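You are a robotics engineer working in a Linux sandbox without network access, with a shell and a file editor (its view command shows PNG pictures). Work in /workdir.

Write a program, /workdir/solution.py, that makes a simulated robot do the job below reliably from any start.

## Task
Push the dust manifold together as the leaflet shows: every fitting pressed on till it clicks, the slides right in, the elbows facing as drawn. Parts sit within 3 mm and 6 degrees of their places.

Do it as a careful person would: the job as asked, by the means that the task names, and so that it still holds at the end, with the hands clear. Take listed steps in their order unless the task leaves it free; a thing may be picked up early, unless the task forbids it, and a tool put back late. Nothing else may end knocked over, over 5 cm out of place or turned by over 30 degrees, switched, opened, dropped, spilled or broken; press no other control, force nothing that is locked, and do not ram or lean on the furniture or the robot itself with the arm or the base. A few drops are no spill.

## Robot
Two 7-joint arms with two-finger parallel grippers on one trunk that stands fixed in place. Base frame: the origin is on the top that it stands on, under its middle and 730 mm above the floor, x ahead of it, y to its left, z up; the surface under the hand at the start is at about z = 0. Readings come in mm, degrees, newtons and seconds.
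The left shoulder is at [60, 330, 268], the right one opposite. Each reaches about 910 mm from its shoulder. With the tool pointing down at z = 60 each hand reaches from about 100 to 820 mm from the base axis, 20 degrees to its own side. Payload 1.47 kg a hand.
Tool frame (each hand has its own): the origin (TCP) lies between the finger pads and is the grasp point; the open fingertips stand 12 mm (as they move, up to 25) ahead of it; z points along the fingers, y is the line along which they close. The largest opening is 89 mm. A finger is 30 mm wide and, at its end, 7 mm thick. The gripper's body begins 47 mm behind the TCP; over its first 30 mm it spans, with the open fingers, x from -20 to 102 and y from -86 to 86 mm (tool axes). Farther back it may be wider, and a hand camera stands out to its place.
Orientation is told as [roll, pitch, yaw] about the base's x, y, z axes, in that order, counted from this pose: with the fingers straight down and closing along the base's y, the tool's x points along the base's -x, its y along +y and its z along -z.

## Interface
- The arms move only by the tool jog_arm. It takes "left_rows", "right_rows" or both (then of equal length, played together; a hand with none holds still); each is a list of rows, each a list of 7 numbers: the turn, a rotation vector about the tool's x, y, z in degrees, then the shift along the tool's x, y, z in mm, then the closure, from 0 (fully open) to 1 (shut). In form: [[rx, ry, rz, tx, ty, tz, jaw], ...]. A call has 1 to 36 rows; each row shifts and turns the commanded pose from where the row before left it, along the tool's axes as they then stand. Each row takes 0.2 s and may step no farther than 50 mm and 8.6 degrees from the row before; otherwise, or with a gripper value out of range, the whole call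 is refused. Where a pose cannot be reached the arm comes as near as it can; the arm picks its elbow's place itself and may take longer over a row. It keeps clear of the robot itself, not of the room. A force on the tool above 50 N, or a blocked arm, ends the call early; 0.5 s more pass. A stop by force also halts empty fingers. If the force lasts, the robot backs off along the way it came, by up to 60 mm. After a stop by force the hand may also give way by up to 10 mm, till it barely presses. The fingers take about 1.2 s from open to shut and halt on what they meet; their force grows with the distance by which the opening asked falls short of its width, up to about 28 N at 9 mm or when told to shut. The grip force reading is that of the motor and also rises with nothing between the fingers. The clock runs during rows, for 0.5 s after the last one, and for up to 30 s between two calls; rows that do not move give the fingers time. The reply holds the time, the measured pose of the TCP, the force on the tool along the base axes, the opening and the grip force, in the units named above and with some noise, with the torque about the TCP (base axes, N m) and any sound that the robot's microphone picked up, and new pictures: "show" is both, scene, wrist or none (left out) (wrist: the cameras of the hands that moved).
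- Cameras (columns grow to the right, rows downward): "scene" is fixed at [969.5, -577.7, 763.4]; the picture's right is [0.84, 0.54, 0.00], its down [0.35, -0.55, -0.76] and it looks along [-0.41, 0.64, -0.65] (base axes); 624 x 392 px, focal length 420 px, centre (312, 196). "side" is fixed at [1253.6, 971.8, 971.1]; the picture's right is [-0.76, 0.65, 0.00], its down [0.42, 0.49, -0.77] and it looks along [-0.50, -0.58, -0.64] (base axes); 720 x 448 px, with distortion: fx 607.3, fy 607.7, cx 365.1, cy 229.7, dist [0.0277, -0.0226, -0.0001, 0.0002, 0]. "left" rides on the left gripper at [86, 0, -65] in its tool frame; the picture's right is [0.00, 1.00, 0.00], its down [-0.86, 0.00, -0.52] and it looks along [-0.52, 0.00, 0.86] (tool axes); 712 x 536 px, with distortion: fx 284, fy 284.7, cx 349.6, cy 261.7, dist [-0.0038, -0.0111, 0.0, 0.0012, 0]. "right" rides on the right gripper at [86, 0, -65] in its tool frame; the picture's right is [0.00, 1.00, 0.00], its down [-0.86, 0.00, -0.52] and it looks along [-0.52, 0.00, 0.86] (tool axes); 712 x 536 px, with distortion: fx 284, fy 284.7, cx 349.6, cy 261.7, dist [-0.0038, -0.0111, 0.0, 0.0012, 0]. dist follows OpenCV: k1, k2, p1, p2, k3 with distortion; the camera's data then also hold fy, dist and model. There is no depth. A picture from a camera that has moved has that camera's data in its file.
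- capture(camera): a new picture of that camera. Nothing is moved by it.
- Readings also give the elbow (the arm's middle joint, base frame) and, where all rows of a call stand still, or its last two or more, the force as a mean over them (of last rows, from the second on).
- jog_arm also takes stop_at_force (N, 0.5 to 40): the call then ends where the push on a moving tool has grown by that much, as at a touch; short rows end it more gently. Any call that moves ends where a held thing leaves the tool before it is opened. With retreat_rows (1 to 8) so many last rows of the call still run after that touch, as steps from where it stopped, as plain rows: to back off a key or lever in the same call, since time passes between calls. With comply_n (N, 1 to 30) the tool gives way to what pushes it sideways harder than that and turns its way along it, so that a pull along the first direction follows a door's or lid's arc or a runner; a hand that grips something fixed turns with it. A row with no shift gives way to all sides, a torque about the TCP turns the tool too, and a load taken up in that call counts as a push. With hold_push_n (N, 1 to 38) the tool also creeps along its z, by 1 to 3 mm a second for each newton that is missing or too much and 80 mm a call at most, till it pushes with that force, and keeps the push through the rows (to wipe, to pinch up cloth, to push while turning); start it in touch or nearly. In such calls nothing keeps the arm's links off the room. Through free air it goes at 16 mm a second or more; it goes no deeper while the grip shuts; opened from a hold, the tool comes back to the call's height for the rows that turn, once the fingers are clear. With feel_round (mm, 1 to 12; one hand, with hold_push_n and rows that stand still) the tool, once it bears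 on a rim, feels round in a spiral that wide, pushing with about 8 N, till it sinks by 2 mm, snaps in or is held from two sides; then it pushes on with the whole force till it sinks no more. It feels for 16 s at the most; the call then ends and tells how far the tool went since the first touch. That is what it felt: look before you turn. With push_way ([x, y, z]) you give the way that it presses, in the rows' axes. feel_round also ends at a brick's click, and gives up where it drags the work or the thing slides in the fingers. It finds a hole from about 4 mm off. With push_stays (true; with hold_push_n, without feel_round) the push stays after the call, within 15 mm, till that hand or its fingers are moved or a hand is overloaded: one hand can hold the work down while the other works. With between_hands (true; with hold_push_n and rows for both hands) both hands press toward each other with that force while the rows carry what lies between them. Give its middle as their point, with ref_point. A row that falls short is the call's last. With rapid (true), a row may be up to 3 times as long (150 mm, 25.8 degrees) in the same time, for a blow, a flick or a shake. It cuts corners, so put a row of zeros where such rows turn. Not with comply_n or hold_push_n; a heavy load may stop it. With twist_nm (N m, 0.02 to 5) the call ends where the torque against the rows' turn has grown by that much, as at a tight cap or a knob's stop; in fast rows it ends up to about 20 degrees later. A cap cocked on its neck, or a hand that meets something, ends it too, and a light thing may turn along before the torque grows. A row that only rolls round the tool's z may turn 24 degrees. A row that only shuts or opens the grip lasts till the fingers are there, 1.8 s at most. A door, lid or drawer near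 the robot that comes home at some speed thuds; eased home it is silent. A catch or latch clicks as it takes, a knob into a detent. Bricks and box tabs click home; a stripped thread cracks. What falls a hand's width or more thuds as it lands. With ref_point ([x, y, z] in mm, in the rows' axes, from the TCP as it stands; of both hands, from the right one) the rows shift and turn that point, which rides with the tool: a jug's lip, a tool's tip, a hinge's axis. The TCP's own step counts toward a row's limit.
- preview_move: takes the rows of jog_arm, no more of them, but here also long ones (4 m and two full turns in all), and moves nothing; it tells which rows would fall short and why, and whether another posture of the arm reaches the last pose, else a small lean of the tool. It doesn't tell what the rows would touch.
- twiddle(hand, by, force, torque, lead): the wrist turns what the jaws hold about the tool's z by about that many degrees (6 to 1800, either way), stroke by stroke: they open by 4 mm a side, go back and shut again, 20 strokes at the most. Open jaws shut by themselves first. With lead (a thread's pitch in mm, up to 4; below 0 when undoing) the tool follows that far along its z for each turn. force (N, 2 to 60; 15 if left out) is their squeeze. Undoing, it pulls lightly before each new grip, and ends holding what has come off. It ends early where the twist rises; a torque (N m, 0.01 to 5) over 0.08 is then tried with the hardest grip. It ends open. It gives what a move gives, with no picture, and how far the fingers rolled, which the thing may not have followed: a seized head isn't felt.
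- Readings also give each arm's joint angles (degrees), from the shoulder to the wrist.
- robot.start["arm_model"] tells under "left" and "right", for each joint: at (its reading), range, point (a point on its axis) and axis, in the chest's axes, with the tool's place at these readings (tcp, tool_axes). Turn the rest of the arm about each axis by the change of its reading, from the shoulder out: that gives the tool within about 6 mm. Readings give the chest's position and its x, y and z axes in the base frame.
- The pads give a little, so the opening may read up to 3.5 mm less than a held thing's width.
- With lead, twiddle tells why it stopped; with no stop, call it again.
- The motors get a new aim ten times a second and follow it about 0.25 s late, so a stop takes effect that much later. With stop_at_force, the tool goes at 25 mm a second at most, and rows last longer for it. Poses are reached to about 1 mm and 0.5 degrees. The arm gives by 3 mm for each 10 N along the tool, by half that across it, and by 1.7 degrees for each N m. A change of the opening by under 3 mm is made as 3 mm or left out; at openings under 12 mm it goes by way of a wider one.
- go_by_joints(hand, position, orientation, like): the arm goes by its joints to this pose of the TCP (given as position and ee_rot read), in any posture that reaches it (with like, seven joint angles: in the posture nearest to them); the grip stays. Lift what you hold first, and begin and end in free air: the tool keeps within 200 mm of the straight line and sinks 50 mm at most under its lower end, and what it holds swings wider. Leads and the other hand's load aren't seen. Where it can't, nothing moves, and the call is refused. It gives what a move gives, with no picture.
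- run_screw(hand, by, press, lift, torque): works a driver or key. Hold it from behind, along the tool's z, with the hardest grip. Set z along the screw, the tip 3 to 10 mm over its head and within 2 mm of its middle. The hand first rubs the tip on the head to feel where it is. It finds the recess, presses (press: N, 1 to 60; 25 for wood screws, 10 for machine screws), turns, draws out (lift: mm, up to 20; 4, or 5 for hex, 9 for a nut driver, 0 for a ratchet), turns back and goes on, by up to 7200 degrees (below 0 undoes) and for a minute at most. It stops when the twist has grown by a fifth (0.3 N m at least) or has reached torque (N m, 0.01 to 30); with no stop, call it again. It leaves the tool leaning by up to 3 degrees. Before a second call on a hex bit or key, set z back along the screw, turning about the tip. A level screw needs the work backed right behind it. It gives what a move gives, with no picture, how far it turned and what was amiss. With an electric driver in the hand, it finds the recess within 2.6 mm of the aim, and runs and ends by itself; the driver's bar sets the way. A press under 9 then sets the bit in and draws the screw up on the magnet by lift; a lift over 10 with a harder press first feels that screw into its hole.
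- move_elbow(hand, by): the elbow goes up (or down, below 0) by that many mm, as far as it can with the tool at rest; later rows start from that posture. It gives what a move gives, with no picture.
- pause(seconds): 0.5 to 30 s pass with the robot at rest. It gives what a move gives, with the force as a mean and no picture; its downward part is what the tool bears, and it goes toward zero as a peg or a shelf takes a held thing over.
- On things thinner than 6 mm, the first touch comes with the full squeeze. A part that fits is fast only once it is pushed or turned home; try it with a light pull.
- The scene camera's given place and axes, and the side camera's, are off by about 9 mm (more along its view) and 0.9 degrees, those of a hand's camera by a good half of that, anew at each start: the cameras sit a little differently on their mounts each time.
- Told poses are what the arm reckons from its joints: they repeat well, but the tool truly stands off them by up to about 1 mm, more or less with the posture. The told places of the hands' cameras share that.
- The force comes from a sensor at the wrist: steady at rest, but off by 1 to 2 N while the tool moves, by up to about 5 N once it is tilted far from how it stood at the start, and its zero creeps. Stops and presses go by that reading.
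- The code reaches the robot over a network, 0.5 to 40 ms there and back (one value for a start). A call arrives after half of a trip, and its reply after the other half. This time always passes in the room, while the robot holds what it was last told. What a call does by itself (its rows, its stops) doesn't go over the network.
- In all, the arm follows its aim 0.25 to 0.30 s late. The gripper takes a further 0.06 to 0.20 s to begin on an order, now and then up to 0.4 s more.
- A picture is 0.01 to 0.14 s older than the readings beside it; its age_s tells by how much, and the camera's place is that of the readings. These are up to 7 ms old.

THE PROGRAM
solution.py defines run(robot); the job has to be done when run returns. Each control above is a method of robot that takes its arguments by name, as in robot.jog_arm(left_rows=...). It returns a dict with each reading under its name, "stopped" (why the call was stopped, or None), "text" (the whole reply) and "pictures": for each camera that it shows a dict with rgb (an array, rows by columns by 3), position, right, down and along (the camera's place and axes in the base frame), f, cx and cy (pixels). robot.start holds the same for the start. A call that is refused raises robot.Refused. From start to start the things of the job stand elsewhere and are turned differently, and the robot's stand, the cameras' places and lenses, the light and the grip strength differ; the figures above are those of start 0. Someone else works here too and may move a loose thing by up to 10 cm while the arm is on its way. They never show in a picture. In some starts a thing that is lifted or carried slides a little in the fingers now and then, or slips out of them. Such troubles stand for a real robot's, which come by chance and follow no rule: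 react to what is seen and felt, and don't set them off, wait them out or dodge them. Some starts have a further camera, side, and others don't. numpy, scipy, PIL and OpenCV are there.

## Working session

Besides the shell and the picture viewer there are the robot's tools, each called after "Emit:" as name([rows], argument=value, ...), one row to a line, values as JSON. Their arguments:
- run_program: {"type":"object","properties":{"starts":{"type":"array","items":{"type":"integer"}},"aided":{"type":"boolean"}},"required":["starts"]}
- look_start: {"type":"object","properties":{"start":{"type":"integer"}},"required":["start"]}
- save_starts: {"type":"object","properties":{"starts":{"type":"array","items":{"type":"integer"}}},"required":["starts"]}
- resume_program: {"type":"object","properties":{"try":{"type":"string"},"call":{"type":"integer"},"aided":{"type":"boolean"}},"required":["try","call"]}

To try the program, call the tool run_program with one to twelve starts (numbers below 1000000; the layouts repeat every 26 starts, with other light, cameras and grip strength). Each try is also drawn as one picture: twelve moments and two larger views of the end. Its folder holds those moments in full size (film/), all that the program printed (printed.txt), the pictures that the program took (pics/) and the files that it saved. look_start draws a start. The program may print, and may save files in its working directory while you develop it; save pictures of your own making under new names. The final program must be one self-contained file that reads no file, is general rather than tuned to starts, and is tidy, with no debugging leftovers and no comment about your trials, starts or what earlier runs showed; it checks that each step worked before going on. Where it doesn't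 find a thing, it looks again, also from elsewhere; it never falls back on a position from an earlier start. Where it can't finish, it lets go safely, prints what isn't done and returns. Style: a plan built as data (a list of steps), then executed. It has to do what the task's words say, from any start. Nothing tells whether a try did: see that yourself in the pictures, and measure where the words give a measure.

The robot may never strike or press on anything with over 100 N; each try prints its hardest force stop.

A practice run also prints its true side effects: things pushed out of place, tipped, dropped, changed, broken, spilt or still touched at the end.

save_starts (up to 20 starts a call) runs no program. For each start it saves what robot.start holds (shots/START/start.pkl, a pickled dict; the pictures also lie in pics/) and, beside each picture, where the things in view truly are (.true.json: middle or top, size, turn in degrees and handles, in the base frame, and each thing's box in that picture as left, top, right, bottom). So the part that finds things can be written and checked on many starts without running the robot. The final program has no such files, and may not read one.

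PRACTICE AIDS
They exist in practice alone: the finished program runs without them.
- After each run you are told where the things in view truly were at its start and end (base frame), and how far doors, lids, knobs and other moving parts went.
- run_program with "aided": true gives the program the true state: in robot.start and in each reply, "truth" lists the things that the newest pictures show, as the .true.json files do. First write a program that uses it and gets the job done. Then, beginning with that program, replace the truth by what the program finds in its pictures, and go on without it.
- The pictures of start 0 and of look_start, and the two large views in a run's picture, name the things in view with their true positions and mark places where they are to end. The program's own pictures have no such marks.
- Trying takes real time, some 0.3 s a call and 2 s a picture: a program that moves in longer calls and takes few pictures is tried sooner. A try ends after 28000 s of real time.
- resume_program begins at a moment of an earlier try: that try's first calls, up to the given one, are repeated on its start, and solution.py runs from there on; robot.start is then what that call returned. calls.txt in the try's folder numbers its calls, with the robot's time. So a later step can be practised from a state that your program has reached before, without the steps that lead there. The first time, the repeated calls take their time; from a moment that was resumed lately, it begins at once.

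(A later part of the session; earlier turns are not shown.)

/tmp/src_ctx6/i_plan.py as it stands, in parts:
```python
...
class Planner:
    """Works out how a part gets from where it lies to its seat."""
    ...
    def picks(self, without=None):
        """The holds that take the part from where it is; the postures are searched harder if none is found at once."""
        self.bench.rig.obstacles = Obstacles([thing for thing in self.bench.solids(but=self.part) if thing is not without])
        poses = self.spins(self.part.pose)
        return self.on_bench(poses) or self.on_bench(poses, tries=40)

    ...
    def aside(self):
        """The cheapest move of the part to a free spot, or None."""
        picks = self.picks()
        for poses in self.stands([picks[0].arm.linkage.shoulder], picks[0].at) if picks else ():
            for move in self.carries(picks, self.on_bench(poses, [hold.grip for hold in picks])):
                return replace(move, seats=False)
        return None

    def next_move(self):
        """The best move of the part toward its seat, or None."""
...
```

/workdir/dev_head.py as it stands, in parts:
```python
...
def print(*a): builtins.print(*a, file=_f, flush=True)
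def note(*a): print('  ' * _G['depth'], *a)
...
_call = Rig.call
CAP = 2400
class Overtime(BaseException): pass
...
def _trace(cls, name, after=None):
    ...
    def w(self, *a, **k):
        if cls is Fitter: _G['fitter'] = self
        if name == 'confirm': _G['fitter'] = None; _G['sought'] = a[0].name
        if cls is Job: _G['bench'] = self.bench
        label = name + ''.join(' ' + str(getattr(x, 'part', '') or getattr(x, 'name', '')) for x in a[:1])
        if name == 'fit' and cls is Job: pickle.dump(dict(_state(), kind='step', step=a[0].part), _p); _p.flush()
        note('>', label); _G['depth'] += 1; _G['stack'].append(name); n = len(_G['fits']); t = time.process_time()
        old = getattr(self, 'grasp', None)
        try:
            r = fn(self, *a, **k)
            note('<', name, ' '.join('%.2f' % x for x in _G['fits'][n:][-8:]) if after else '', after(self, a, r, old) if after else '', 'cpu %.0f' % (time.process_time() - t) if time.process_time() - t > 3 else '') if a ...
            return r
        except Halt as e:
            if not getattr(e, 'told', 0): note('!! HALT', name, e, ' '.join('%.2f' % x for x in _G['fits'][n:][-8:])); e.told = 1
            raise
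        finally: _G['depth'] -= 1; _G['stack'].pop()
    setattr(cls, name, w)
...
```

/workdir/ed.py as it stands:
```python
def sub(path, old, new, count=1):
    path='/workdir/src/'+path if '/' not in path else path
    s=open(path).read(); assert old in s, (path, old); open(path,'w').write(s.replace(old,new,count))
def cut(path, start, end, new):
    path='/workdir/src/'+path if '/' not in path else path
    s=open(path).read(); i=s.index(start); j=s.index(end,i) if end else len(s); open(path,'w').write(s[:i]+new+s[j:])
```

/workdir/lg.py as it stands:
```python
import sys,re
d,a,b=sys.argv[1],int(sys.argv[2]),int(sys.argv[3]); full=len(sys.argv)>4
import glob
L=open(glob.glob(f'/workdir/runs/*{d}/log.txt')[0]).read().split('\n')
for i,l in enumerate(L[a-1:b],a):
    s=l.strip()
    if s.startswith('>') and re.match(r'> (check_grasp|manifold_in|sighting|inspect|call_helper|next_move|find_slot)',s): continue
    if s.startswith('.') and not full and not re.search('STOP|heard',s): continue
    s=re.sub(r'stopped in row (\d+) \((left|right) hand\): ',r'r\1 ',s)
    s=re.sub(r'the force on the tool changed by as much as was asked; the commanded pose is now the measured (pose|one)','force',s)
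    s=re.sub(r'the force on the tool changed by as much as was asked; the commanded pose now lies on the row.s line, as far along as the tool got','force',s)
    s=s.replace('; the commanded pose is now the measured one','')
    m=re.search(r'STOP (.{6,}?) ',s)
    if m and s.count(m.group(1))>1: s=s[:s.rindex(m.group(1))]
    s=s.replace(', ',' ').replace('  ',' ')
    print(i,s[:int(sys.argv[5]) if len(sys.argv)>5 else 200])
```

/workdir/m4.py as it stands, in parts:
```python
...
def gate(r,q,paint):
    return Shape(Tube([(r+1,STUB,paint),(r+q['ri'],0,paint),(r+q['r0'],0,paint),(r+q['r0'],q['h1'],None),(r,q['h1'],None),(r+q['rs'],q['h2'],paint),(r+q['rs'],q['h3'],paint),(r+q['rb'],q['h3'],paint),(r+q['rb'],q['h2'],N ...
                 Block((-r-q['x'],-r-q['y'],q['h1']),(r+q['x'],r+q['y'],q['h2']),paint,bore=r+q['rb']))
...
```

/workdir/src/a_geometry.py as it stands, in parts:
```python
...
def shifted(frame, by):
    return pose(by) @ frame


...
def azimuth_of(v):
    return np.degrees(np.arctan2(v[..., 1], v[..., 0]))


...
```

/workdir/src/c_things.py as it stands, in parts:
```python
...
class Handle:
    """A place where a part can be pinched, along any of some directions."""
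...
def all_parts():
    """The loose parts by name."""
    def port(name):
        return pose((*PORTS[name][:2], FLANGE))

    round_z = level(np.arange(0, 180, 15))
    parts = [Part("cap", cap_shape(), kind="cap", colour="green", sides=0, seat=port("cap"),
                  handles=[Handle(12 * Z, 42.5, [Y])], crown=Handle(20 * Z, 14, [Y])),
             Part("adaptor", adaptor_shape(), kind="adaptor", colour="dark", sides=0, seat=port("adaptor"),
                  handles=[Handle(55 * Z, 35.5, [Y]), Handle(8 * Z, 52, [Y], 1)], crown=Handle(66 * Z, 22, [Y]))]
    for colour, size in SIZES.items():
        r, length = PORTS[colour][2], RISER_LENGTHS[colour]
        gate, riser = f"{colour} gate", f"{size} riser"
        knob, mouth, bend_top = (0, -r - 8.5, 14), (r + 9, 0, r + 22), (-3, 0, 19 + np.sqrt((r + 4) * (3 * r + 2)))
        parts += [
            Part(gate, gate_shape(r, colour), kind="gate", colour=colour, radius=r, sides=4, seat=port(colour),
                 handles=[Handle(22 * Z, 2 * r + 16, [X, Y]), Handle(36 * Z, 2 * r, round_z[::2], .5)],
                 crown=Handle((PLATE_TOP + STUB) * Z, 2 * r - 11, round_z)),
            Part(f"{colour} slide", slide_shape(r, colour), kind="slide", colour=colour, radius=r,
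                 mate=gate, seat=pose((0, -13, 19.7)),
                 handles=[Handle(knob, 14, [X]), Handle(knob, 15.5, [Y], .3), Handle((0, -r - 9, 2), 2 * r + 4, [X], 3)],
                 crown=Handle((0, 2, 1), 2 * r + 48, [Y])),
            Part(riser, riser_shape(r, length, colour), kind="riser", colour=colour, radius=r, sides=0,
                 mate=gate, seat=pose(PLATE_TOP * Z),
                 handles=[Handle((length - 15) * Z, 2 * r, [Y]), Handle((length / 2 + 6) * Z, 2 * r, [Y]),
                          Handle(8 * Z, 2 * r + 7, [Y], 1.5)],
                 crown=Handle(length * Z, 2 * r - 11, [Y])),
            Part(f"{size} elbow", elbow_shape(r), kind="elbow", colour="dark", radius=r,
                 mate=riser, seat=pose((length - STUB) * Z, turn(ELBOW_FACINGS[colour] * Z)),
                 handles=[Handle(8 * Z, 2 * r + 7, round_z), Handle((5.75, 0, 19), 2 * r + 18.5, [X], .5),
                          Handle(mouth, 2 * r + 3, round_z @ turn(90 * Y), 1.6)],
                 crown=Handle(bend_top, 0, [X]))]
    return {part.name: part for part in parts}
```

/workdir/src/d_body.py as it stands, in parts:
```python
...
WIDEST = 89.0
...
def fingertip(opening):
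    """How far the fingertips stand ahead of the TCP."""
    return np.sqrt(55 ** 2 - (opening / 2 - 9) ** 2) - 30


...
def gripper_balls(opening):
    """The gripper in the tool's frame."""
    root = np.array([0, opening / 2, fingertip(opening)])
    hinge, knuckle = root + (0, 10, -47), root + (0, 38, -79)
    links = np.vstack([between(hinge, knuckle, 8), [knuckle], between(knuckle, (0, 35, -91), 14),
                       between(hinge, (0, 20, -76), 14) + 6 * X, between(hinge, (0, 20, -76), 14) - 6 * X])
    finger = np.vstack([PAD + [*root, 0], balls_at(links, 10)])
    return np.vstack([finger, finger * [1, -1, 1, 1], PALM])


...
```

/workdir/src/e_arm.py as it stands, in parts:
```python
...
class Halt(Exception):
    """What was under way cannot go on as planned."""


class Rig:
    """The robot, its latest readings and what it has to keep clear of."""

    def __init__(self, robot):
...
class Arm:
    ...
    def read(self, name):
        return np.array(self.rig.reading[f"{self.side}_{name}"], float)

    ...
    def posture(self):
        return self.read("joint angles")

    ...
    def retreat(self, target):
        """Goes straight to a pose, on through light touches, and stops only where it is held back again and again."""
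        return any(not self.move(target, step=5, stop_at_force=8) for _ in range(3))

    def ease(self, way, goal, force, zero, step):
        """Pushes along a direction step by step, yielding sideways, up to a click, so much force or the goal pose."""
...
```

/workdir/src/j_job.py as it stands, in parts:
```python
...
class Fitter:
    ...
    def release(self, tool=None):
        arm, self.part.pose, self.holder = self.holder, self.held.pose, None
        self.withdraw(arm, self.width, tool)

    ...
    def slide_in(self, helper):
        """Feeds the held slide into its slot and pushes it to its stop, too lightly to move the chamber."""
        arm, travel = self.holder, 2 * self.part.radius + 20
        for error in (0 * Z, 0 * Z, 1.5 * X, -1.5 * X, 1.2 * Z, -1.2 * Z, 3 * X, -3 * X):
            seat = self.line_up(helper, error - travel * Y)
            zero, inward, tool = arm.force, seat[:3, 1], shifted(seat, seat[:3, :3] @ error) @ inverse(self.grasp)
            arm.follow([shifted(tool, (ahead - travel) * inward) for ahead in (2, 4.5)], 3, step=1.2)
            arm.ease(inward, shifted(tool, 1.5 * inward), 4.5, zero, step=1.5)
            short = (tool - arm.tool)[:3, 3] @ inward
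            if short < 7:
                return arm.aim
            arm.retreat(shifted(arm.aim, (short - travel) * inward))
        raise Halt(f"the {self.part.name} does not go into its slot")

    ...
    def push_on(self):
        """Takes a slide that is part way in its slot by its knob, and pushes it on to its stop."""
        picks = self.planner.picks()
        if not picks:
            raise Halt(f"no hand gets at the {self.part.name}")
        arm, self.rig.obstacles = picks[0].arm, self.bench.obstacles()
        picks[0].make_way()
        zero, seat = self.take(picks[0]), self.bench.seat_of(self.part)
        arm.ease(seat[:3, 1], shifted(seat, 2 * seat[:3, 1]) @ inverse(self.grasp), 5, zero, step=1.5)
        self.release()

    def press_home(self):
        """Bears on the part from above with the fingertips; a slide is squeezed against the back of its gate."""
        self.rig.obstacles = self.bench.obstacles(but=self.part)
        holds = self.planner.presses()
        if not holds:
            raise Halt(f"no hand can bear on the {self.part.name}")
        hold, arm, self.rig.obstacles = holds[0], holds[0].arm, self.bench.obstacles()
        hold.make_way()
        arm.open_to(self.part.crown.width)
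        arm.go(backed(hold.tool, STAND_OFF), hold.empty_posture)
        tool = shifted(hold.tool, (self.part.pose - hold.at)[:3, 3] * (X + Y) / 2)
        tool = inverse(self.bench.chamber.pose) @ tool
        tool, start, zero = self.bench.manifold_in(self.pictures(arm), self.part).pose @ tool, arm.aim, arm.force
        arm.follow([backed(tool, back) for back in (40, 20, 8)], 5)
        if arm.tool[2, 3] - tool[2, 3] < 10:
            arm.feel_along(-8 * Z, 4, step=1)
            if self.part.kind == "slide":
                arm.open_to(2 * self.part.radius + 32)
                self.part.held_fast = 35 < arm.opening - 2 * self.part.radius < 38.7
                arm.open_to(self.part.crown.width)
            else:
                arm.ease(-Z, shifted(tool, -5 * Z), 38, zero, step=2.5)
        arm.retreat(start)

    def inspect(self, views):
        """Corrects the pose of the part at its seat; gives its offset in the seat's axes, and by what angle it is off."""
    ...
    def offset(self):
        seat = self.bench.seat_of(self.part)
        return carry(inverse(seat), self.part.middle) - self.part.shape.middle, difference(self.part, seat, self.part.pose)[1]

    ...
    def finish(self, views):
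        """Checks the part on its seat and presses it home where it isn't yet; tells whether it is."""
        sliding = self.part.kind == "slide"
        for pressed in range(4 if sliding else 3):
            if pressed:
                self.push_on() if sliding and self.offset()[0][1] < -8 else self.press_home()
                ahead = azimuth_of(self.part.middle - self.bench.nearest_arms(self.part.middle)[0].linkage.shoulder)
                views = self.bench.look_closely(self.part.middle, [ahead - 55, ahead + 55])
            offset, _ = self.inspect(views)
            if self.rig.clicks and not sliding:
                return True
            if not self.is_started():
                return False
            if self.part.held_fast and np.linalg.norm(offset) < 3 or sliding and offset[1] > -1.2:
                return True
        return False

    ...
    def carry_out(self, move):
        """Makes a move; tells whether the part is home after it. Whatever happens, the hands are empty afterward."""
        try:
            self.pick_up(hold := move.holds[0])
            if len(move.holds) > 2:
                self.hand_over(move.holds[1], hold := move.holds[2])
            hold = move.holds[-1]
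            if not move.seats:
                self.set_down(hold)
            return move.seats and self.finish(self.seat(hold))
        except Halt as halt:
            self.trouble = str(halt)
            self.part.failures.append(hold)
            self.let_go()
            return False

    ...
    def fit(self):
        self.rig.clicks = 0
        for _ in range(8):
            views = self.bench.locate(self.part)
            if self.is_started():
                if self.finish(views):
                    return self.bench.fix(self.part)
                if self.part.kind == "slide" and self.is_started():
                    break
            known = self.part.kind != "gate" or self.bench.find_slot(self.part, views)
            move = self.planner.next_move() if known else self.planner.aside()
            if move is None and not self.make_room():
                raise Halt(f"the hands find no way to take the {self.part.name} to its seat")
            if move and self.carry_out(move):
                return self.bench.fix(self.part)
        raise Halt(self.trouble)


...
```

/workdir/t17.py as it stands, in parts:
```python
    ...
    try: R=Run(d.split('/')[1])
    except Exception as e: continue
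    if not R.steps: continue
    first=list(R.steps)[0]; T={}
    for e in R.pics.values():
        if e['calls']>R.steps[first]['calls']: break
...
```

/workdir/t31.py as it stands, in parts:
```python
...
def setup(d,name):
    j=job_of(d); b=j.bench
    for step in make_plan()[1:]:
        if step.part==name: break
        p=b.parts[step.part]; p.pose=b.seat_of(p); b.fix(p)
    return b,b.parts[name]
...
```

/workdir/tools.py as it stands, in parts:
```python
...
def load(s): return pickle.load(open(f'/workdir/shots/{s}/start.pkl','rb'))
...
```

View /workdir/v/a.png

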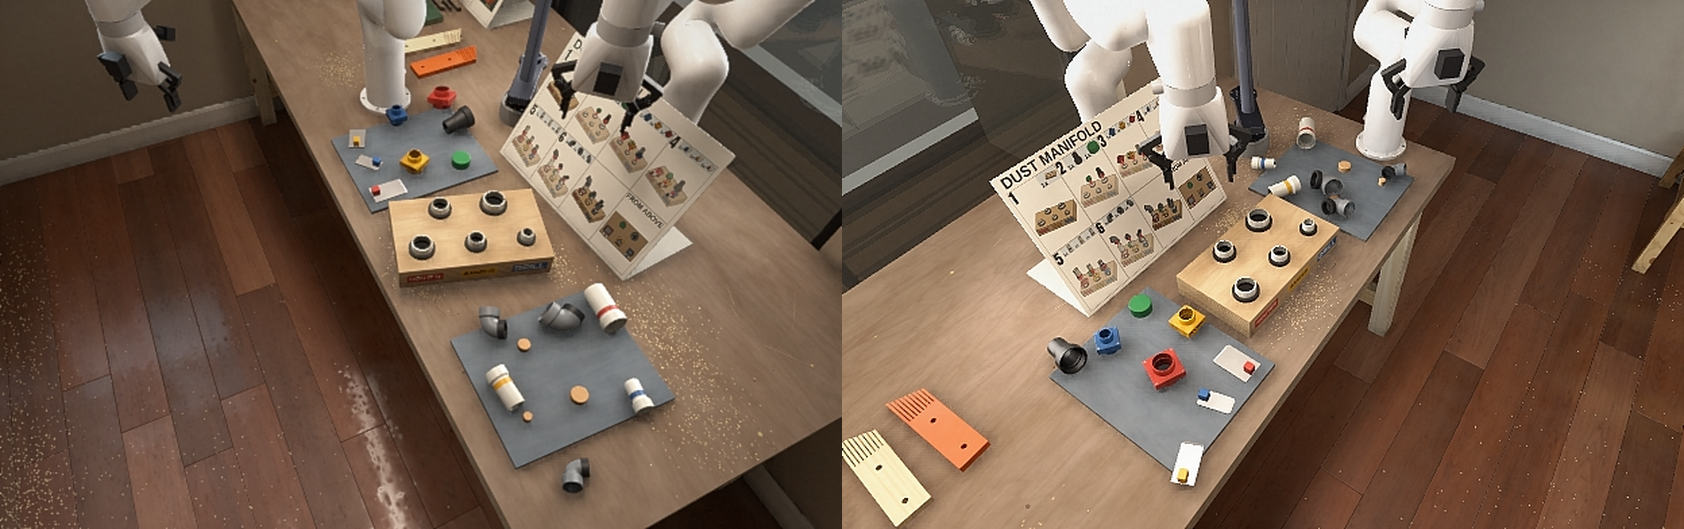

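```bash
cd /workdir && export OMP_NUM_THREADS=1 OPENBLAS_NUM_THREADS=1 && cat > t32.py <<'P'
from t31 import *
for d,n in (('w23','small elbow'),('016_start128','yellow slide'),('w9','adaptor')):
    b,p=setup(d,n); pl=Planner(b,p)
    print(d,p.middle,[(a.side,a.linkage.bounds[:,0].round().tolist()) for a in b.rig.arms]); 
    print(b.rig.arms[0].linkage.limits.round().tolist())
    h=pl.picks(); print(' now',len(h))
    for a in b.rig.arms:
        K=a.linkage; rng=np.random.default_rng(1)
        s=K.samples.copy(); s[:,0]-=180*np.sign(s[:,0]); s[:,1]*=-1; s[:,2]-=180*np.sign(s[:,2])
        K.samples=s; K.strain=lambda q: np.zeros(len(q))
    h=pl.picks(); print(' flipped',len(h),[(x.arm.side,x.posture.round().tolist(),round(x.cost,1)) for x in h[:3]])
P
python t32.py
```

```text
Traceback (most recent call last):
  File "/workdir/t32.py", line 3, in <module>
    b,p=setup(d,n); pl=Planner(b,p)
        ~~~~~^^^^^
  File "/workdir/t31.py", line 4, in setup
    j=job_of(d); b=j.bench
  File "/workdir/mock.py", line 71, in job_of
    if d.startswith('w'): W=pickle.load(open(f'world/{d[1:]}.pkl','rb')); e,model=W,W['model']
                                                                                    ~^^^^^^^^^
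TypeError: tuple indices must be integers or slices, not str
```

```bash
cd /workdir && export OMP_NUM_THREADS=1 OPENBLAS_NUM_THREADS=1 && grep -n "def world" -A16 t13.py; python - <<'P'
import pickle
S=pickle.load(open('/workdir/shots/24/start.pkl','rb'))
print(S['arm_model']['left']['range'],S['arm_model']['right']['range'])
P
```

```text
5:def world(s):
6-    P,B,S=pickle.load(open(f'world/{s}.pkl','rb')); r=R0(); r.start=S; rig=Rig(r); b=Bench(rig)
7-    b.chamber.pose=P['chamber']; b.leaflet.pose=P['leaflet']; b.pegs=[Thing('pegs',pegs_shape(),P['pegs'])]; b.boards=[Thing('board',board_shape(),x) for x in B]
8-    for p in b.parts.values(): p.pose=P[p.name]
9-    b.rig.room=b.room()
10-    return b
11-def desc(h): return '%s g%d w%.0f lean %.0f c%.1f'%(h.arm.side[0],h.grip,0,angle_between(h.tool[:3,2],-Z),h.cost)
12-if __name__=='__main__':
13-  for s in sys.argv[2:][int(sys.argv[1])::2]:
14-    b=world(s); out=[]
15-    for n in ORDER:
16-        p=b.parts[n]; t=time.time()
17-        if p.pose is not None:
18-            pl=Planner(b,p); m=pl.next_move()
19-            txt=('%.1f '%m.cost+('' if m.seats else 'REST ')+' '.join('%s%.0f/%.0f'%(h.arm.side[0],pl.grips.widths[h.grip],angle_between(h.tool[:3,2],-Z)) for h in m.holds)+(' z%.0f'%m.holds[1].at[2,3] if len(m.holds)>2 else '')) if m else 'NONE picks %d'%len(pl.picks())
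20-            if not m or m.cost>5 or not m.seats: out.append('%s t%.0f %s %.0fs'%(n,angle_between(p.pose[:3,2],Z),txt,time.time()-t))
21-        p.pose=b.seat_of(p); b.fix(p)
[[-175.0, 175.0], [-116.0, 118.0], [-175.0, 175.0], [-3.0, 181.0], [-175.0, 175.0], [-95.0, 178.0], [-175.0, 175.0]] [[-175.0, 175.0], [-116.0, 118.0], [-175.0, 175.0], [-3.0, 181.0], [-175.0, 175.0], [-95.0, 178.0], [-175.0, 175.0]]
```

```bash
cd /workdir && export OMP_NUM_THREADS=1 OPENBLAS_NUM_THREADS=1 && python - <<'P'
s=open('mock.py').read()
s=s.replace("W=pickle.load(open(f'world/{d[1:]}.pkl','rb')); e,model=W,W['model']","P,B,S=pickle.load(open(f'world/{d[1:]}.pkl','rb')); e,model=dict(poses=P,boards=B,reading=S),S['arm_model']")
open('mock.py','w').write(s)
P
python t32.py
```

```text
w23 [822.85 293.39  13.45] [('left', [-33.0, 169.0]), ('right', [-75.0, 169.0])]
[[-171.0, -112.0, -171.0, 1.0, -171.0, -91.0, -171.0], [171.0, 114.0, 171.0, 147.0, 171.0, 174.0, 171.0]]
 now 0
 flipped 3 [('left', [156.0, -68.0, -141.0, 69.0, -53.0, 25.0, -143.0], np.float64(3.8)), ('left', [156.0, -68.0, -141.0, 69.0, -53.0, 25.0, 37.0], np.float64(3.8)), ('left', [169.0, -64.0, -150.0, 70.0, -98.0, 43.0, 78.0], np.float64(4.8))]
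016_start128 [ 797.53 -229.98   20.15] [('left', [-170.0, 119.0]), ('right', [4.0, 169.0])]
[[-171.0, -112.0, -171.0, 1.0, -171.0, -91.0, -171.0], [171.0, 114.0, 171.0, 147.0, 171.0, 174.0, 171.0]]
 now 0
 flipped 5 [('right', [169.0, -60.0, -149.0, 77.0, -96.0, 37.0, 95.0], np.float64(2.2)), ('right', [169.0, -59.0, -149.0, 78.0, -97.0, 37.0, 97.0], np.float64(2.2)), ('right', [169.0, -59.0, -149.0, 78.0, -97.0, 37.0, -83.0], np.float64(4.3))]
w9 [323.16 140.98  39.19] [('left', [-114.0, 170.0]), ('right', [-143.0, 169.0])]
[[-171.0, -112.0, -171.0, 1.0, -171.0, -91.0, -171.0], [171.0, 114.0, 171.0, 147.0, 171.0, 174.0, 171.0]]
 now 0
 flipped 0 []
```

```bash
cd /workdir && export OMP_NUM_THREADS=1 OPENBLAS_NUM_THREADS=1 && python - <<'P'
from ed import *
sub('c_things.py',"Handle(8 * Z, 2 * r + 7, [Y], 1.5)],","Handle(8 * Z, 2 * r + 7, [Y], 1.5), Handle(length / 2 * Z, length, [Z], 6)],")
sub('c_things.py',"Handle(8 * Z, 52, [Y], 1)], crown","Handle(8 * Z, 52, [Y], 1), Handle(33 * Z, 66, [Z], 6)],\n                  crown")
sub('d_body.py','''    root = np.array([0, opening / 2, fingertip(opening)])''','''    opening = min(opening, WIDEST)
    root = np.array([0, opening / 2, fingertip(opening)])''')
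sub('j_job.py','''            move = self.planner.next_move() if known else self.planner.aside()
''','''            move = known and self.planner.next_move() or self.planner.aside()
''')
sub('j_job.py','''        if not holds:
            raise Halt(f"no hand can bear on the {self.part.name}")
''','''        if not holds:
            return False
''')
sub('j_job.py','''                arm.ease(-Z, shifted(tool, -5 * Z), 38, zero, step=2.5)
        arm.retreat(start)
''','''                arm.ease(-Z, shifted(tool, -5 * Z), 38, zero, step=2.5)
        arm.retreat(start)
        return True
''')
sub('j_job.py','''        """Bears on the part from above with the fingertips; a slide is squeezed against the back of its gate."""''',
'''        """Bears on the part from above with the fingertips, or squeezes a slide into its gate; tells whether a hand could."""''')
sub('j_job.py','''        """Takes a slide that is part way in its slot by its knob, and pushes it on to its stop."""
        picks = self.planner.picks()
        if not picks:
            raise Halt(f"no hand gets at the {self.part.name}")
''','''        """Takes a slide that is part way in its slot by its knob and pushes it on to its stop; tells whether a hand could."""
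        picks = self.planner.picks()
        if not picks:
            return False
''')
sub('j_job.py','''5, zero, step=1.5)
        self.release()
''','''5, zero, step=1.5)
        self.release()
        return True
''')
sub('j_job.py','''                self.push_on() if sliding and self.offset()[0][1] < -8 else self.press_home()
''','''                if not (sliding and self.offset()[0][1] < -8 or not self.press_home()) or sliding and self.push_on():
                    pass
''')
cut('j_job.py','''                if not (sliding and self.offset()''','''                ahead = azimuth_of(self.part.middle''','''                near = not sliding or self.offset()[0][1] > -8
                if not (near and self.press_home() or sliding and self.push_on()):
                    break
''')
sub('j_job.py','''        except Halt as halt:
            self.trouble = str(halt)
''','''        except SETBACKS as setback:
            self.trouble = str(setback)
''')
sub('j_job.py','''        except Halt as halt:
            return str(halt)
''','''        except SETBACKS as setback:
            return str(setback)
''')
sub('e_arm.py','''    """What was under way cannot go on as planned."""
''','''    """What was under way cannot go on as planned."""


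# A picture that shows nothing of what is sought can also leave a fit without a solution.
SETBACKS = Halt, ValueError, LookupError
''')
sub('./dev_head.py','''        finally: _G['depth'] -= 1''','''        except Exception as e:
            if not getattr(e, 'told', 0): note('!! HALT BUG', name, repr(e), traceback.format_exc()[-900:]); e.told = 1
            raise
        finally: _G['depth'] -= 1''')
sub('./dev_head.py','CAP = 2400','CAP = 3000')
P
grep -n "rough_gripper_balls(" src/*.py | wc -l; ./build.sh; (python mock.py 021_start137:medium_riser 019_start105:yellow_slide 020_start134:yellow_slide 021_start143:yellow_slide > /tmp/m1.txt & python mock.py 021_start140:blue_slide 016_start119:small_riser:medium_elbow w17 > /tmp/m2.txt; wait); cut -c1-200 /tmp/m1.txt /tmp/m2.txt
```

```text
5
2494 solution.py
== 021_start137 [-36. 170.] [-142.  170.]
  medium riser | 8.9 l69/30 l69/60 r32/75 r32/45 
  calls 40 cpu 5
== 019_start105 [-80. 147.] [-139.  170.]
  yellow slide | 7.6 REST r14/15 r14/15 
  calls 51 cpu 4
== 020_start134 [-169.  170.] [-137.  169.]
  yellow slide | 6.4 REST r16/12 r16/30 
  calls 48 cpu 3
== 021_start143 [-76. 169.] [-128.  170.]
  yellow slide | 6.0 REST r16/17 r16/30 
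  calls 52 cpu 3
== 021_start140 [-28. 170.] [-158.  169.]
  blue slide | 10.1 REST r14/13 r14/15 ; 7.0 l14/15 l14/15 
  calls 51 cpu 4
== 016_start119 [-38. 149.] [-154.  170.]
  small riser | NONE ; room True 
  medium elbow | 7.3 l39/25 l39/71 r35/45 r35/15 
  calls 94 cpu 17
== w17 [-108.  170.] [ -5. 170.]
  small elbow | 4.2 l32/15 l32/38 r28/53 r28/0 ; NOHELPER 
  medium elbow | 3.6 l39/2 l39/77 r35/45 r35/21 
  large elbow | 4.2 l47/12 l47/56 r43/72 r43/15 
  calls 351 cpu 59
```

Emit:
run_program(starts=[144,146,148,149], aided=true)

```text
start 144: the program ran to its end; ended at 2242 s after 1488 calls; force stops 0; side effects: none; picture: runs/022_start144/film.png
truly, at the start (base frame, mm): dust manifold chamber middle [410.0, -20.0, 39.0], turned 90.0 degrees; red gate slide middle [592.0, -208.0, 20.0], turned 58.0 degrees; yellow gate slide middle [553.0, -406.0, 20.0], turned -105.0 degrees; blue gate slide middle [531.0, -319.0, 20.0], turned -89.0 degrees; red blast gate middle [458.0, -328.0, 31.0], turned 91.0 degrees; large riser pipe middle [557.0, 317.0, 30.0], turned 87.0 degrees; large pipe elbow middle [399.0, 286.0, 29.0], turned -110.0 degrees; yellow blast gate middle [369.0, -215.0, 31.0], turned 90.0 degrees; medium riser pipe middle [339.0, 274.0, 27.0], turned 73.0 degrees; medium pipe elbow middle [460.0, 150.0, 18.0], turned -94.0 degrees; blue blast gate middle [448.0, -482.0, 26.0], turned 37.0 degrees; small riser pipe middle [456.0, 423.0, 20.0], turned 41.0 degrees; small pipe elbow middle [558.0, 380.0, 23.0], turned 45.0 degrees; green blanking cap middle [311.0, -287.0, 19.0], turned -102.0 degrees; vacuum hose adaptor middle [303.0, -355.0, 27.0], turned 118.0 degrees; manifold leaflet middle [166.0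, -8.0, 133.0], turned 91.0 degrees
truly, at the end (base frame, mm): dust manifold chamber middle [409.0, -20.0, 39.0], turned 90.0 degrees; red gate slide middle [464.0, -121.0, 93.0], turned 89.0 degrees; yellow gate slide middle [464.0, -16.0, 93.0], turned 89.0 degrees; blue gate slide middle [466.0, 84.0, 93.0], turned 89.0 degrees; red blast gate middle [450.0, -121.0, 85.0], turned 89.0 degrees; large riser pipe middle [450.0, -121.0, 134.0], turned 14.0 degrees; large pipe elbow middle [450.0, -127.0, 195.0], turned 90.0 degrees; yellow blast gate middle [451.0, -16.0, 85.0], turned 89.0 degrees; medium riser pipe middle [451.0, -16.0, 127.0], turned -109.0 degrees; medium pipe elbow middle [457.0, -16.0, 176.0], turned 90.0 degrees; blue blast gate middle [452.0, 84.0, 85.0], turned 89.0 degrees; small riser pipe middle [452.0, 84.0, 119.0], turned 72.0 degrees; small pipe elbow middle [452.0, 90.0, 157.0], turned 90.0 degrees; green blanking cap middle [357.0, -70.0, 73.0], turned -180.0 degrees; vacuum hose adaptor middle [357.0, 40.0, 96.0], turned 105.0 degrees

start 146: the program ran to its end; ended at 1679 s after 1144 calls; force stops 0; side effects: none; picture: runs/022_start146/film.png
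truly, at the start (base frame, mm): dust manifold chamber middle [507.0, 94.0, 39.0], turned -3.0 degrees; red gate slide middle [620.0, -93.0, 20.0], turned 62.0 degrees; yellow gate slide middle [606.0, -266.0, 20.0], turned 122.0 degrees; blue gate slide middle [567.0, -186.0, 20.0], turned -46.0 degrees; red blast gate middle [333.0, -305.0, 27.0], turned -1.0 degrees; large riser pipe middle [670.0, 407.0, 27.0], turned -104.0 degrees; large pipe elbow middle [492.0, 439.0, 29.0], turned 53.0 degrees; yellow blast gate middle [479.0, -77.0, 31.0], turned -71.0 degrees; medium riser pipe middle [442.0, 354.0, 27.0], turned -81.0 degrees; medium pipe elbow middle [546.0, 414.0, 37.0], turned 92.0 degrees; blue blast gate middle [431.0, -357.0, 21.0], turned 2.0 degrees; small riser pipe middle [663.0, 292.0, 15.0], turned -15.0 degrees; small pipe elbow middle [619.0, 501.0, 23.0], turned -131.0 degrees; green blanking cap middle [341.0, -155.0, 19.0], turned -170.0 degrees; vacuum hose adaptor middle [429.0, -219.0, 31.0], turned -123.0 degrees; pipe fitting board middle [499.0, 475.0, 11.0], turned 90.0 degrees
truly, at the end (base frame, mm): dust manifold chamber middle [507.0, 92.0, 39.0], turned -3.0 degrees; red gate slide middle [404.0, 43.0, 93.0], turned -3.0 degrees; yellow gate slide middle [509.0, 37.0, 93.0], turned -3.0 degrees; blue gate slide middle [608.0, 31.0, 93.0], turned -3.0 degrees; red blast gate middle [405.0, 56.0, 85.0], turned -3.0 degrees; large riser pipe middle [405.0, 56.0, 134.0], turned -48.0 degrees; large pipe elbow middle [399.0, 56.0, 195.0], turned -3.0 degrees; yellow blast gate middle [509.0, 50.0, 85.0], turned -3.0 degrees; medium riser pipe middle [509.0, 50.0, 127.0], turned -103.0 degrees; medium pipe elbow middle [509.0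, 44.0, 176.0], turned -3.0 degrees; blue blast gate middle [609.0, 45.0, 85.0], turned -3.0 degrees; small riser pipe middle [609.0, 45.0, 119.0], turned -92.0 degrees; small pipe elbow middle [615.0, 45.0, 157.0], turned -3.0 degrees; green blanking cap middle [460.0, 147.0, 73.0], turned -132.0 degrees; vacuum hose adaptor middle [569.0, 141.0, 96.0], turned -144.0 degrees; manifold leaflet middle [214.0, 130.0, 133.0], turned 88.0 degrees

start 148: the program ran to its end; ended at 2089 s after 1444 calls; force stops 0; side effects: none; picture: runs/022_start148/film.png
truly, at the start (base frame, mm): dust manifold chamber middle [486.0, 277.0, 39.0], turned -94.0 degrees; red gate slide middle [672.0, 72.0, 20.0], turned -101.0 degrees; yellow gate slide middle [676.0, -112.0, 20.0], turned -15.0 degrees; blue gate slide middle [641.0, -11.0, 20.0], turned -3.0 degrees; red blast gate middle [524.0, -79.0, 31.0], turned -10.0 degrees; large riser pipe middle [686.0, 703.0, 28.0], turned 125.0 degrees; large pipe elbow middle [552.0, 649.0, 41.0], turned 86.0 degrees; yellow blast gate middle [514.0, 28.0, 31.0], turned -173.0 degrees; medium riser pipe middle [458.0, 695.0, 27.0], turned -155.0 degrees; medium pipe elbow middle [590.0, 532.0, 37.0], turned 86.0 degrees; blue blast gate middle [524.0, -156.0, 31.0], turned 68.0 degrees; small riser pipe middle [449.0, 604.0, 24.0], turned 122.0 degrees; small pipe elbow middle [613.0, 663.0, 23.0], turned -124.0 degrees; green blanking cap middle [404.0, -6.0, 19.0], turned -110.0 degrees; vacuum hose adaptor middle [390.0, -81.0, 28.0], turned 117.0 degrees; manifold leaflet middle [254.0, 276.0, 133.0], turned 88.0 degrees
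truly, at the end (base frame, mm): dust manifold chamber middle [486.0, 277.0, 39.0], turned -94.0 degrees; red gate slide middle [438.0, 380.0, 93.0], turned -94.0 degrees; yellow gate slide middle [431.0, 276.0, 93.0], turned -94.0 degrees; blue gate slide middle [423.0, 176.0, 93.0], turned -94.0 degrees; red blast gate middle [451.0, 379.0, 85.0], turned -94.0 degrees; large riser pipe middle [451.0, 379.0, 134.0], turned 101.0 degrees; large pipe elbow middle [452.0, 385.0, 196.0], turned -94.0 degrees; yellow blast gate middle [444.0, 275.0, 85.0], turned -93.0 degrees; medium riser pipe middle [444.0, 275.0, 127.0], turned 102.0 degrees; medium pipe elbow middle [438.0, 275.0, 176.0], turned -93.0 degrees; blue blast gate middle [437.0, 175.0, 85.0], turned -93.0 degrees; small riser pipe middle [437.0, 175.0, 119.0], turned -104.0 degrees; small pipe elbow middle [437.0, 169.0, 157.0], turned -95.0 degrees; green blanking cap middle [542.0, 323.0, 73.0], turned 5.0 degrees; vacuum hose adaptor middle [534.0, 213.0, 96.0], turned 86.0 degrees

start 149: the program ran to its end; ended at 1264 s after 899 calls; force stops 0; side effects: none; picture: runs/022_start149/film.png
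truly, at the start (base frame, mm): dust manifold chamber middle [495.0, 269.0, 39.0], turned 92.0 degrees; red gate slide middle [649.0, 60.0, 20.0], turned 90.0 degrees; yellow gate slide middle [669.0, -106.0, 20.0], turned -113.0 degrees; blue gate slide middle [667.0, -42.0, 20.0], turned 97.0 degrees; red blast gate middle [553.0, -50.0, 31.0], turned 60.0 degrees; large riser pipe middle [374.0, 504.0, 28.0], turned -161.0 degrees; large pipe elbow middle [536.0, 707.0, 29.0], turned -111.0 degrees; yellow blast gate middle [545.0, 60.0, 31.0], turned 90.0 degrees; medium riser pipe middle [504.0, 502.0, 27.0], turned 144.0 degrees; medium pipe elbow middle [592.0, 573.0, 26.0], turned -166.0 degrees; blue blast gate middle [573.0, -131.0, 31.0], turned 39.0 degrees; small riser pipe middle [517.0, 560.0, 23.0], turned 130.0 degrees; small pipe elbow middle [709.0, 713.0, 14.0], turned -46.0 degrees; green blanking cap middle [451.0, 4.0, 19.0], turned 119.0 degrees; vacuum hose adaptor middle [348.0, -207.0, 23.0], turned 65.0 degrees; blast gate board middle [550.0, -25.0, 5.0], turned 90.0 degrees
truly, at the end (base frame, mm): dust manifold chamber middle [495.0, 269.0, 39.0], turned 92.0 degrees; red gate slide middle [554.0, 172.0, 93.0], turned 93.0 degrees; yellow gate slide middle [550.0, 276.0, 93.0], turned 92.0 degrees; blue gate slide middle [547.0, 376.0, 93.0], turned 92.0 degrees; red blast gate middle [540.0, 171.0, 85.0], turned 93.0 degrees; large riser pipe middle [540.0, 171.0, 134.0], turned 180.0 degrees; large pipe elbow middle [541.0, 165.0, 195.0], turned 92.0 degrees; yellow blast gate middle [537.0, 276.0, 85.0], turned 92.0 degrees; medium riser pipe middle [537.0, 276.0, 127.0], turned -73.0 degrees; medium pipe elbow middle [543.0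, 277.0, 176.0], turned 98.0 degrees; blue blast gate middle [533.0, 376.0, 85.0], turned 92.0 degrees; small riser pipe middle [533.0, 376.0, 119.0], turned 77.0 degrees; small pipe elbow middle [533.0, 382.0, 157.0], turned 92.0 degrees; green blanking cap middle [445.0, 218.0, 73.0], turned 101.0 degrees; vacuum hose adaptor middle [441.0, 327.0, 97.0], turned -51.0 degrees
```

```bash
cd /workdir && ./ov.sh 022 600
```

```text
== 022_start144
  63 adaptor | 3.5 l52/20 l52/46 r36/37 r36/15 ; 83 HALT sighting the adaptor is not where it was ; 5.0 l52/20 l52/34 r36/64 r36/15 ; 139 HALT sighting the adaptor is not where it was ; 3.6 l36/40 l36/60 ; 174 HALT sighting the adaptor is not where it was ; 5.5 r36/40 r36/60
  440 yellow gate | 0.7 l48/0 l48/0 ; 470 HALT sighting the yellow gate is not where it was ; 1.6 l48/0 l48/0
  794 red slide | 1.8 r14/1 r14/0 ; 988 HALT slide_in the red slide does not go into its slot ; 5.9 REST r14/30 r14/30 ; 2.3 l14/15 l14/15
  1147 small riser | 4.2 l25/34 l25/75 ; 1209 insp 3.5/1.9 ; press_home
  1237 medium riser | 3.4 l32/34 l32/60 ; 1253 HALT sighting the medium riser is not where it was ; 4.9 r32/37 r32/60
  1321 large riser | 5.9 l40/18 l40/75 ; feel ; feel ; 1439 HALT press_on the large riser does not go on to its stub ; 3.1 r40/19 r40/75
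  1536 small elbow | 3.7 l32/2 l32/52 r28/53 r28/0 ; 1573 HALT sighting the small elbow is not where it was ; 5.0 r32/19 r32/44 l28/51 l28/0 ; 1635 HALT sighting the small elbow is not where it was ; 6.2 r32/18 r32/30 l28/61 l28/0 ; 1692 HALT sighting the small elbow is not where it was ; 6.7 r32/29 r32/51 l28/44 l28/21
  1801 medium elbow | 9.9 r39/49 r39/84 l35/81 l35/0 ; 1848 HALT sighting the medium elbow is not where it was ; 4.7 l39/19 l39/78 r35/58 r35/0 ; press_home
  1987 large elbow | 4.2 r47/2 r47/66 l58/69 l58/0 ; 2031 HALT sighting the large elbow is not where it was ; 4.4 r47/17 r47/67 l58/87 l58/0
  2155 The manifold is complete. | 
  2156 real 2263 cpu 270 calls 1465 pics 276 | 
== 022_start146
  survey: yellow slide err [-118.8  183.    11.6] tilt 179.3/0 yaw 19.0/122.0
  63 adaptor | 4.5 l36/28 l36/75 ; 93 HALT seat the left arm fell short: stopped (left hand): the held thing left the  ; 6.3 l36/29 l36/75 ; 119 BIGFORCE ; 121 HALT pick_up the adaptor could not be gripped ; 4.2 r52/5 r52/46 l36/59 l36/0
  283 blue gate | 5.4 l41/29 l41/70 r41/80 r41/0 ; 328 HALT sighting the blue gate is not where it was ; 5.7 l41/28 l41/90 r41/68 r41/0
  1034 small riser | 6.6 l25/21 l25/75 ; 1100 insp 1.9/0.2 ; press_home
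  1192 large riser | 2.4 l40/11 l40/75 ; 1217 HALT check_grasp the large riser slipped out of the fingers ; 4.3 l40/30 l40/60
  1286 small elbow | 4.6 l32/12 l32/59 r28/63 r28/15 ; 1324 HALT sighting the small elbow is not where it was ; 6.5 l32/29 l32/68 r28/83 r28/21 ; press_home
  1475 medium elbow | 2.0 l35/0 l35/0 ; 1541 insp 2.2/0.2 ; press_home
  1572 large elbow | 7.0 l47/43 l47/90
  1641 The manifold is complete. | 
  1642 real 1759 cpu 170 calls 1134 pics 201 | 
== 022_start148
  641 red slide | 5.1 REST l14/0 l14/0 ; 3.2 l14/30 l14/30
  974 small elbow | 4.3 l32/13 l32/40 r28/68 r28/0 ; 1072 insp 2.0/1.2 ; press_home
  1175 large elbow | 2.5 l43/16 l43/15 ; 1241 insp 1.9/0.9 ; press_home ; 1254 insp 2.0/0.9 ; press_home ; 2.1 l43/15 l43/15 ; press_home ; 1323 insp 1.9/0.8 ; press_home ; 2.0 l43/15 l43/15 ; press_home ; 1393 insp 1.9/0.7 ; press_home ; 2.1 l43/15 l43/15 ; press_home ; 1462 insp 1.9/0.9 ; press_home ; 2.1 l43/15 l43/15 ; press_home ; 1532 insp 2.0/0.6 ; press_home ; 2.1 l43/15 l43/15 ; press_home ; press_home ; 2.1 l43/15 l43/15 ; 1667
  1739 large elbow | press_home ; 2.1 l43/15 l43/15 ; press_home ; 1819 insp 2.0/1.0 ; press_home ; 2.1 l43/15 l43/15 ; press_home ; 1887 insp 1.9/0.7 ; press_home ; 2.1 l43/15 l43/15 ; press_home ; 1957 insp 2.0/0.8 ; press_home ; 2.1 l43/14 l43/15 ; 2023 insp 1.9/0.6 ; press_home ; press_home ; 2.1 l43/15 l43/15 ; press_home ; press_home ; 2.1 l43/15 l43/15 ; press_home ; 2174 insp 1.9/0.9 ; press_home ; 2.1 l43/15 l43/15 ; press_home 
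  2304 Not done: fit large elbow: the large elbow does not go home | 
  2305 real 2131 cpu 219 calls 1441 pics 308 | 
== 022_start149
  141 cap | 2.2 r42/13 r42/15 ; 166 HALT pick_up the cap could not be gripped ; 2.0 l42/13 l42/15
  649 red slide | 1.6 l14/0 l14/0 ; 676 HALT seat the left arm fell short: stopped (left hand): the held thing left the  ; 3.0 l14/0 l14/0
  981 small elbow | 10.3 l32/30 l32/59 r28/46 r28/60
  1080 medium elbow | 4.9 l39/5 l39/58 r35/58 r35/45 ; 1202 insp 1.8/5.5 ; press_home ; 1229 insp 0.7/5.6
  1305 The manifold is complete. | 
  1306 real 1407 cpu 160 calls 890 pics 169 | 
```

```bash
cd /workdir && python lg.py 022_start148 1175 1312 f 150 | grep -v "PIC\|go_ " | head -100
```

```text
1175 > fit large elbow
1176 > confirm large elbow
1183 < confirm 0.60 True err [-0.3 -0.2 -1.1] tilt 0.8/0 yaw -93.7/86.0
1185 < next_move 2.5 l43/16 l43/15
1186 > pick_up
1187 . #815 1176s jog l [536.4 640.6 168.0] F [-0.5 -0.2 -0.6] w 54.1
1191 < sighting 0.57 [0.3 0.2 0.2] [ 0. -0.1 0.1]
1192 . #818 1182s jog l [535.6 626.8 103.2] F [-0.5 -0.3 -0.3] w 54.1 stop=6
1193 . #819 1184s jog l [540.8 626.8 85.8] F [-0.3 -0.2 -0.7] w 54.1 stop=6
1194 . #820 1185s jog l [545.0 625.0 69.7] F [-0.4 -0.2 -0.2] w 54.1 stop=6
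1195 . #821 1187s jog l [547.6 626.8 61.2] F [-0.6 -0.2 -0.5] w 54.1 stop=6
1196 . #822 1189s jog l [547.6 626.8 61.2] F [-0.4 -0.3 -0.1] w 43.5
1197 . #823 1190s jog l [547.3 626.2 65.0] F [-0.5 -0.4 -0.9] w 43.5
1198 . #824 1192s jog l [547.5 625.6 131.9] F [-0.2 -0.5 -0.9] w 43.5
1201 < check_grasp 0.63 [ 0. -0.1 1. ] [-0. -0. -0.] err [-0.3 -0.7 -0.2] tilt 0.8/0 yaw -93.7/86.0
1202 > seat
1205 . #828 1200s jog l [455.0 406.4 239.9] F [-0.4 -0.3 -1.1] w 43.5 stop=5
1210 < call_helper angle 56
1211 > press_on
1216 < manifold_in 0.44 0.40 seat [-0. -0.1 0.3] tilt 0.0
1217 < check_grasp 0.44 0.40 0.54 0.56 [0. 1.1 0. ] [-0.2 0.3 -0.4] err [-0.3 -0.2 0.8] tilt 0.5/1 yaw 86.0/-94.0
1218 . #834 1208s jog l [457.3 407.1 240.9] F [-0.6 -0.4 -1.0] w 43.5 stop=5
1219 . #835 1209s jog l [456.8 407.7 236.2] F [-0.7 -0.3 -0.7] w 43.5 stop=4
1220 . #836 1210s jog l [456.2 406.3 233.5] F [-0.8 0.0 -0.6] w 43.5 stop=4
1221 . #837 1210s jog l [456.9 408.4 231.2] F [-0.4 -0.2 -1.0] w 43.5 stop=4
1222 . #838 1214s jog l [456.4 407.2 216.9] F [-0.7 -0.2 -0.7] w 43.5 stop=4
1223 . #839 1215s jog l [456.4 407.3 216.2] F [-0.3 0.0 0.8] w 43.5
1224 . #840 1216s jog l [456.3 407.6 216.1] F [0.2 -1.9 2.1] w 43.5
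1225 . #841 1216s jog l [456.4 407.7 216.0] F [-0.9 -1.2 4.5] w 43.5
1226 . #842 1217s jog l [455.9 407.5 216.2] F [2.0 -1.8 -0.2] w 43.5
1231 < manifold_in 0.47 0.41 seat [ 0. -0.1 0.3] tilt 0.0
1232 < check_grasp 0.47 0.41 0.55 0.55 [ 0.1 -0.1 0.2] [-0.3 -0. -0.3] err [-0.2 -0.1 0.6] tilt 0.7/1 yaw 85.6/-94.0
1233 . #845 1219s jog l [455.9 407.5 216.1] F [-0.6 0.1 -0.4] w 53.6
1234 . #846 1220s jog l [455.9 407.5 216.2] F [-0.7 0.0 -0.4] w 53.6 stop=8
1235 . #847 1223s jog l [472.2 406.4 279.0] F [-0.7 0.0 -0.4] w 53.6 stop=8
1240 < manifold_in 0.45 0.42 seat [-0. -0.1 0.4] tilt 0.0
1241 < inspect 0.45 0.42 0.56 0.57 1.9 mm 0.9 deg [0.1 0.5 1.8] err [-0.9 -0.3 -0.1] tilt 0.9/0 yaw 85.9/-93.0
1242 > press_home
1243 > confirm large elbow
1250 < confirm 0.58 True err [-0.8 -0. -0.3] tilt 0.7/0 yaw 86.7/-93.0
1253 < manifold_in 0.38 0.44 seat [-0.6 0.6 -0. ] tilt 0.0
1254 < inspect 0.38 0.44 0.62 0.62 2.0 mm 0.9 deg [0.4 0.5 1.9] err [-0.6 -0.4 -0. ] tilt 0.6/0 yaw 86.7/-93.0
1255 > press_home
1257 < next_move 2.1 l43/15 l43/15
1258 > pick_up
1262 < sighting 0.60 [0.1 0.3 0.1] [ 0.1 -0.  0. ]
1263 . #858 1244s jog l [466.9 408.5 260.1] F [-0.5 0.0 -0.2] w 53.6 stop=6
1264 . #859 1246s jog l [462.3 409.0 240.7] F [-0.5 -0.1 -0.9] w 53.6 stop=6
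1265 . #860 1247s jog l [457.4 409.2 226.0] F [-0.4 -0.4 -0.2] w 53.6 stop=6
1266 . #861 1249s jog l [454.9 408.7 216.0] F [-0.6 0.0 -0.4] w 53.6 stop=6
1267 . #862 1251s jog l [455.0 408.7 216.2] F [-0.6 -0.1 0.0] w 44.0
1268 . #863 1252s jog l [455.1 408.7 219.6] F [-0.2 0.1 -0.9] w 44.0
1269 . #864 1254s jog l [454.8 408.8 287.1] F [-0.6 0.2 -0.7] w 44.0
1272 < check_grasp 0.63 [-0.4 0.2 0.2] [-0.2 -0.3 0.4] err [-0.4 0.2 1.2] tilt 0.5/0 yaw 87.2/-92.0
1273 > seat
1275 . #867 1258s jog l [455.7 407.9 239.6] F [-0.5 -0.2 -0.3] w 44.0 stop=5
1279 < call_helper angle 56
1280 > press_on
1285 < manifold_in 0.49 0.41 seat [ 0. -0.1 0.4] tilt 0.0
1286 < check_grasp 0.49 0.41 0.57 [0.1 0.1 0.4] [ 0.1 -0.3 0.4] err [-0.9 -0.1 1.2] tilt 0.5/1 yaw 86.6/-93.0
1287 . #872 1263s jog l [456.8 408.7 240.6] F [-0.6 -0.4 -0.7] w 44.0 stop=5
1288 . #873 1264s jog l [455.9 409.3 235.6] F [-0.9 0.0 -0.8] w 44.0 stop=4
1289 . #874 1265s jog l [456.5 408.4 232.8] F [-0.9 -0.1 -0.6] w 44.0 stop=4
1290 . #875 1266s jog l [455.9 409.3 230.3] F [-0.7 -0.1 -0.8] w 44.0 stop=4
1291 . #876 1270s jog l [456.7 408.7 216.1] F [-1.2 -0.3 0.6] w 44.0 stop=4
1292 . #877 1270s jog l [456.8 408.7 216.1] F [-1.5 -0.2 2.0] w 44.0
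1293 . #878 1271s jog l [456.9 408.8 215.9] F [-2.2 -0.1 4.0] w 44.0
1294 . #879 1272s jog l [456.8 408.8 215.8] F [-1.6 0.6 5.3] w 44.0
1295 . #880 1272s jog l [457.0 408.6 215.9] F [-2.4 0.6 2.7] w 44.0
1300 < manifold_in 0.49 0.41 seat [ 0. -0.1 0.2] tilt 0.0
1301 < check_grasp 0.49 0.41 0.55 [ 0.3 0.2 -0.2] [0.3 0.5 0.3] err [-0.  0.6 0.2] tilt 0.3/0 yaw 86.4/-93.0
1302 . #883 1274s jog l [456.9 408.7 215.9] F [-0.5 -0.3 -0.4] w 53.6
1303 . #884 1275s jog l [456.9 408.7 216.0] F [-0.7 -0.4 -0.4] w 53.6 stop=8
1304 . #885 1278s jog l [473.5 407.9 277.4] F [-0.4 0.0 -0.8] w 53.6 stop=8
1309 < manifold_in 0.49 0.41 seat [-0. -0.1 0.3] tilt 0.0
1310 < inspect 0.49 0.41 0.57 0.58 1.7 mm 0.6 deg [-0.  0.  1.7] err [-0.4 0.5 -0.2] tilt 0.3/0 yaw 86.5/-93.0
1311 > press_home
1312 > confirm large elbow
```

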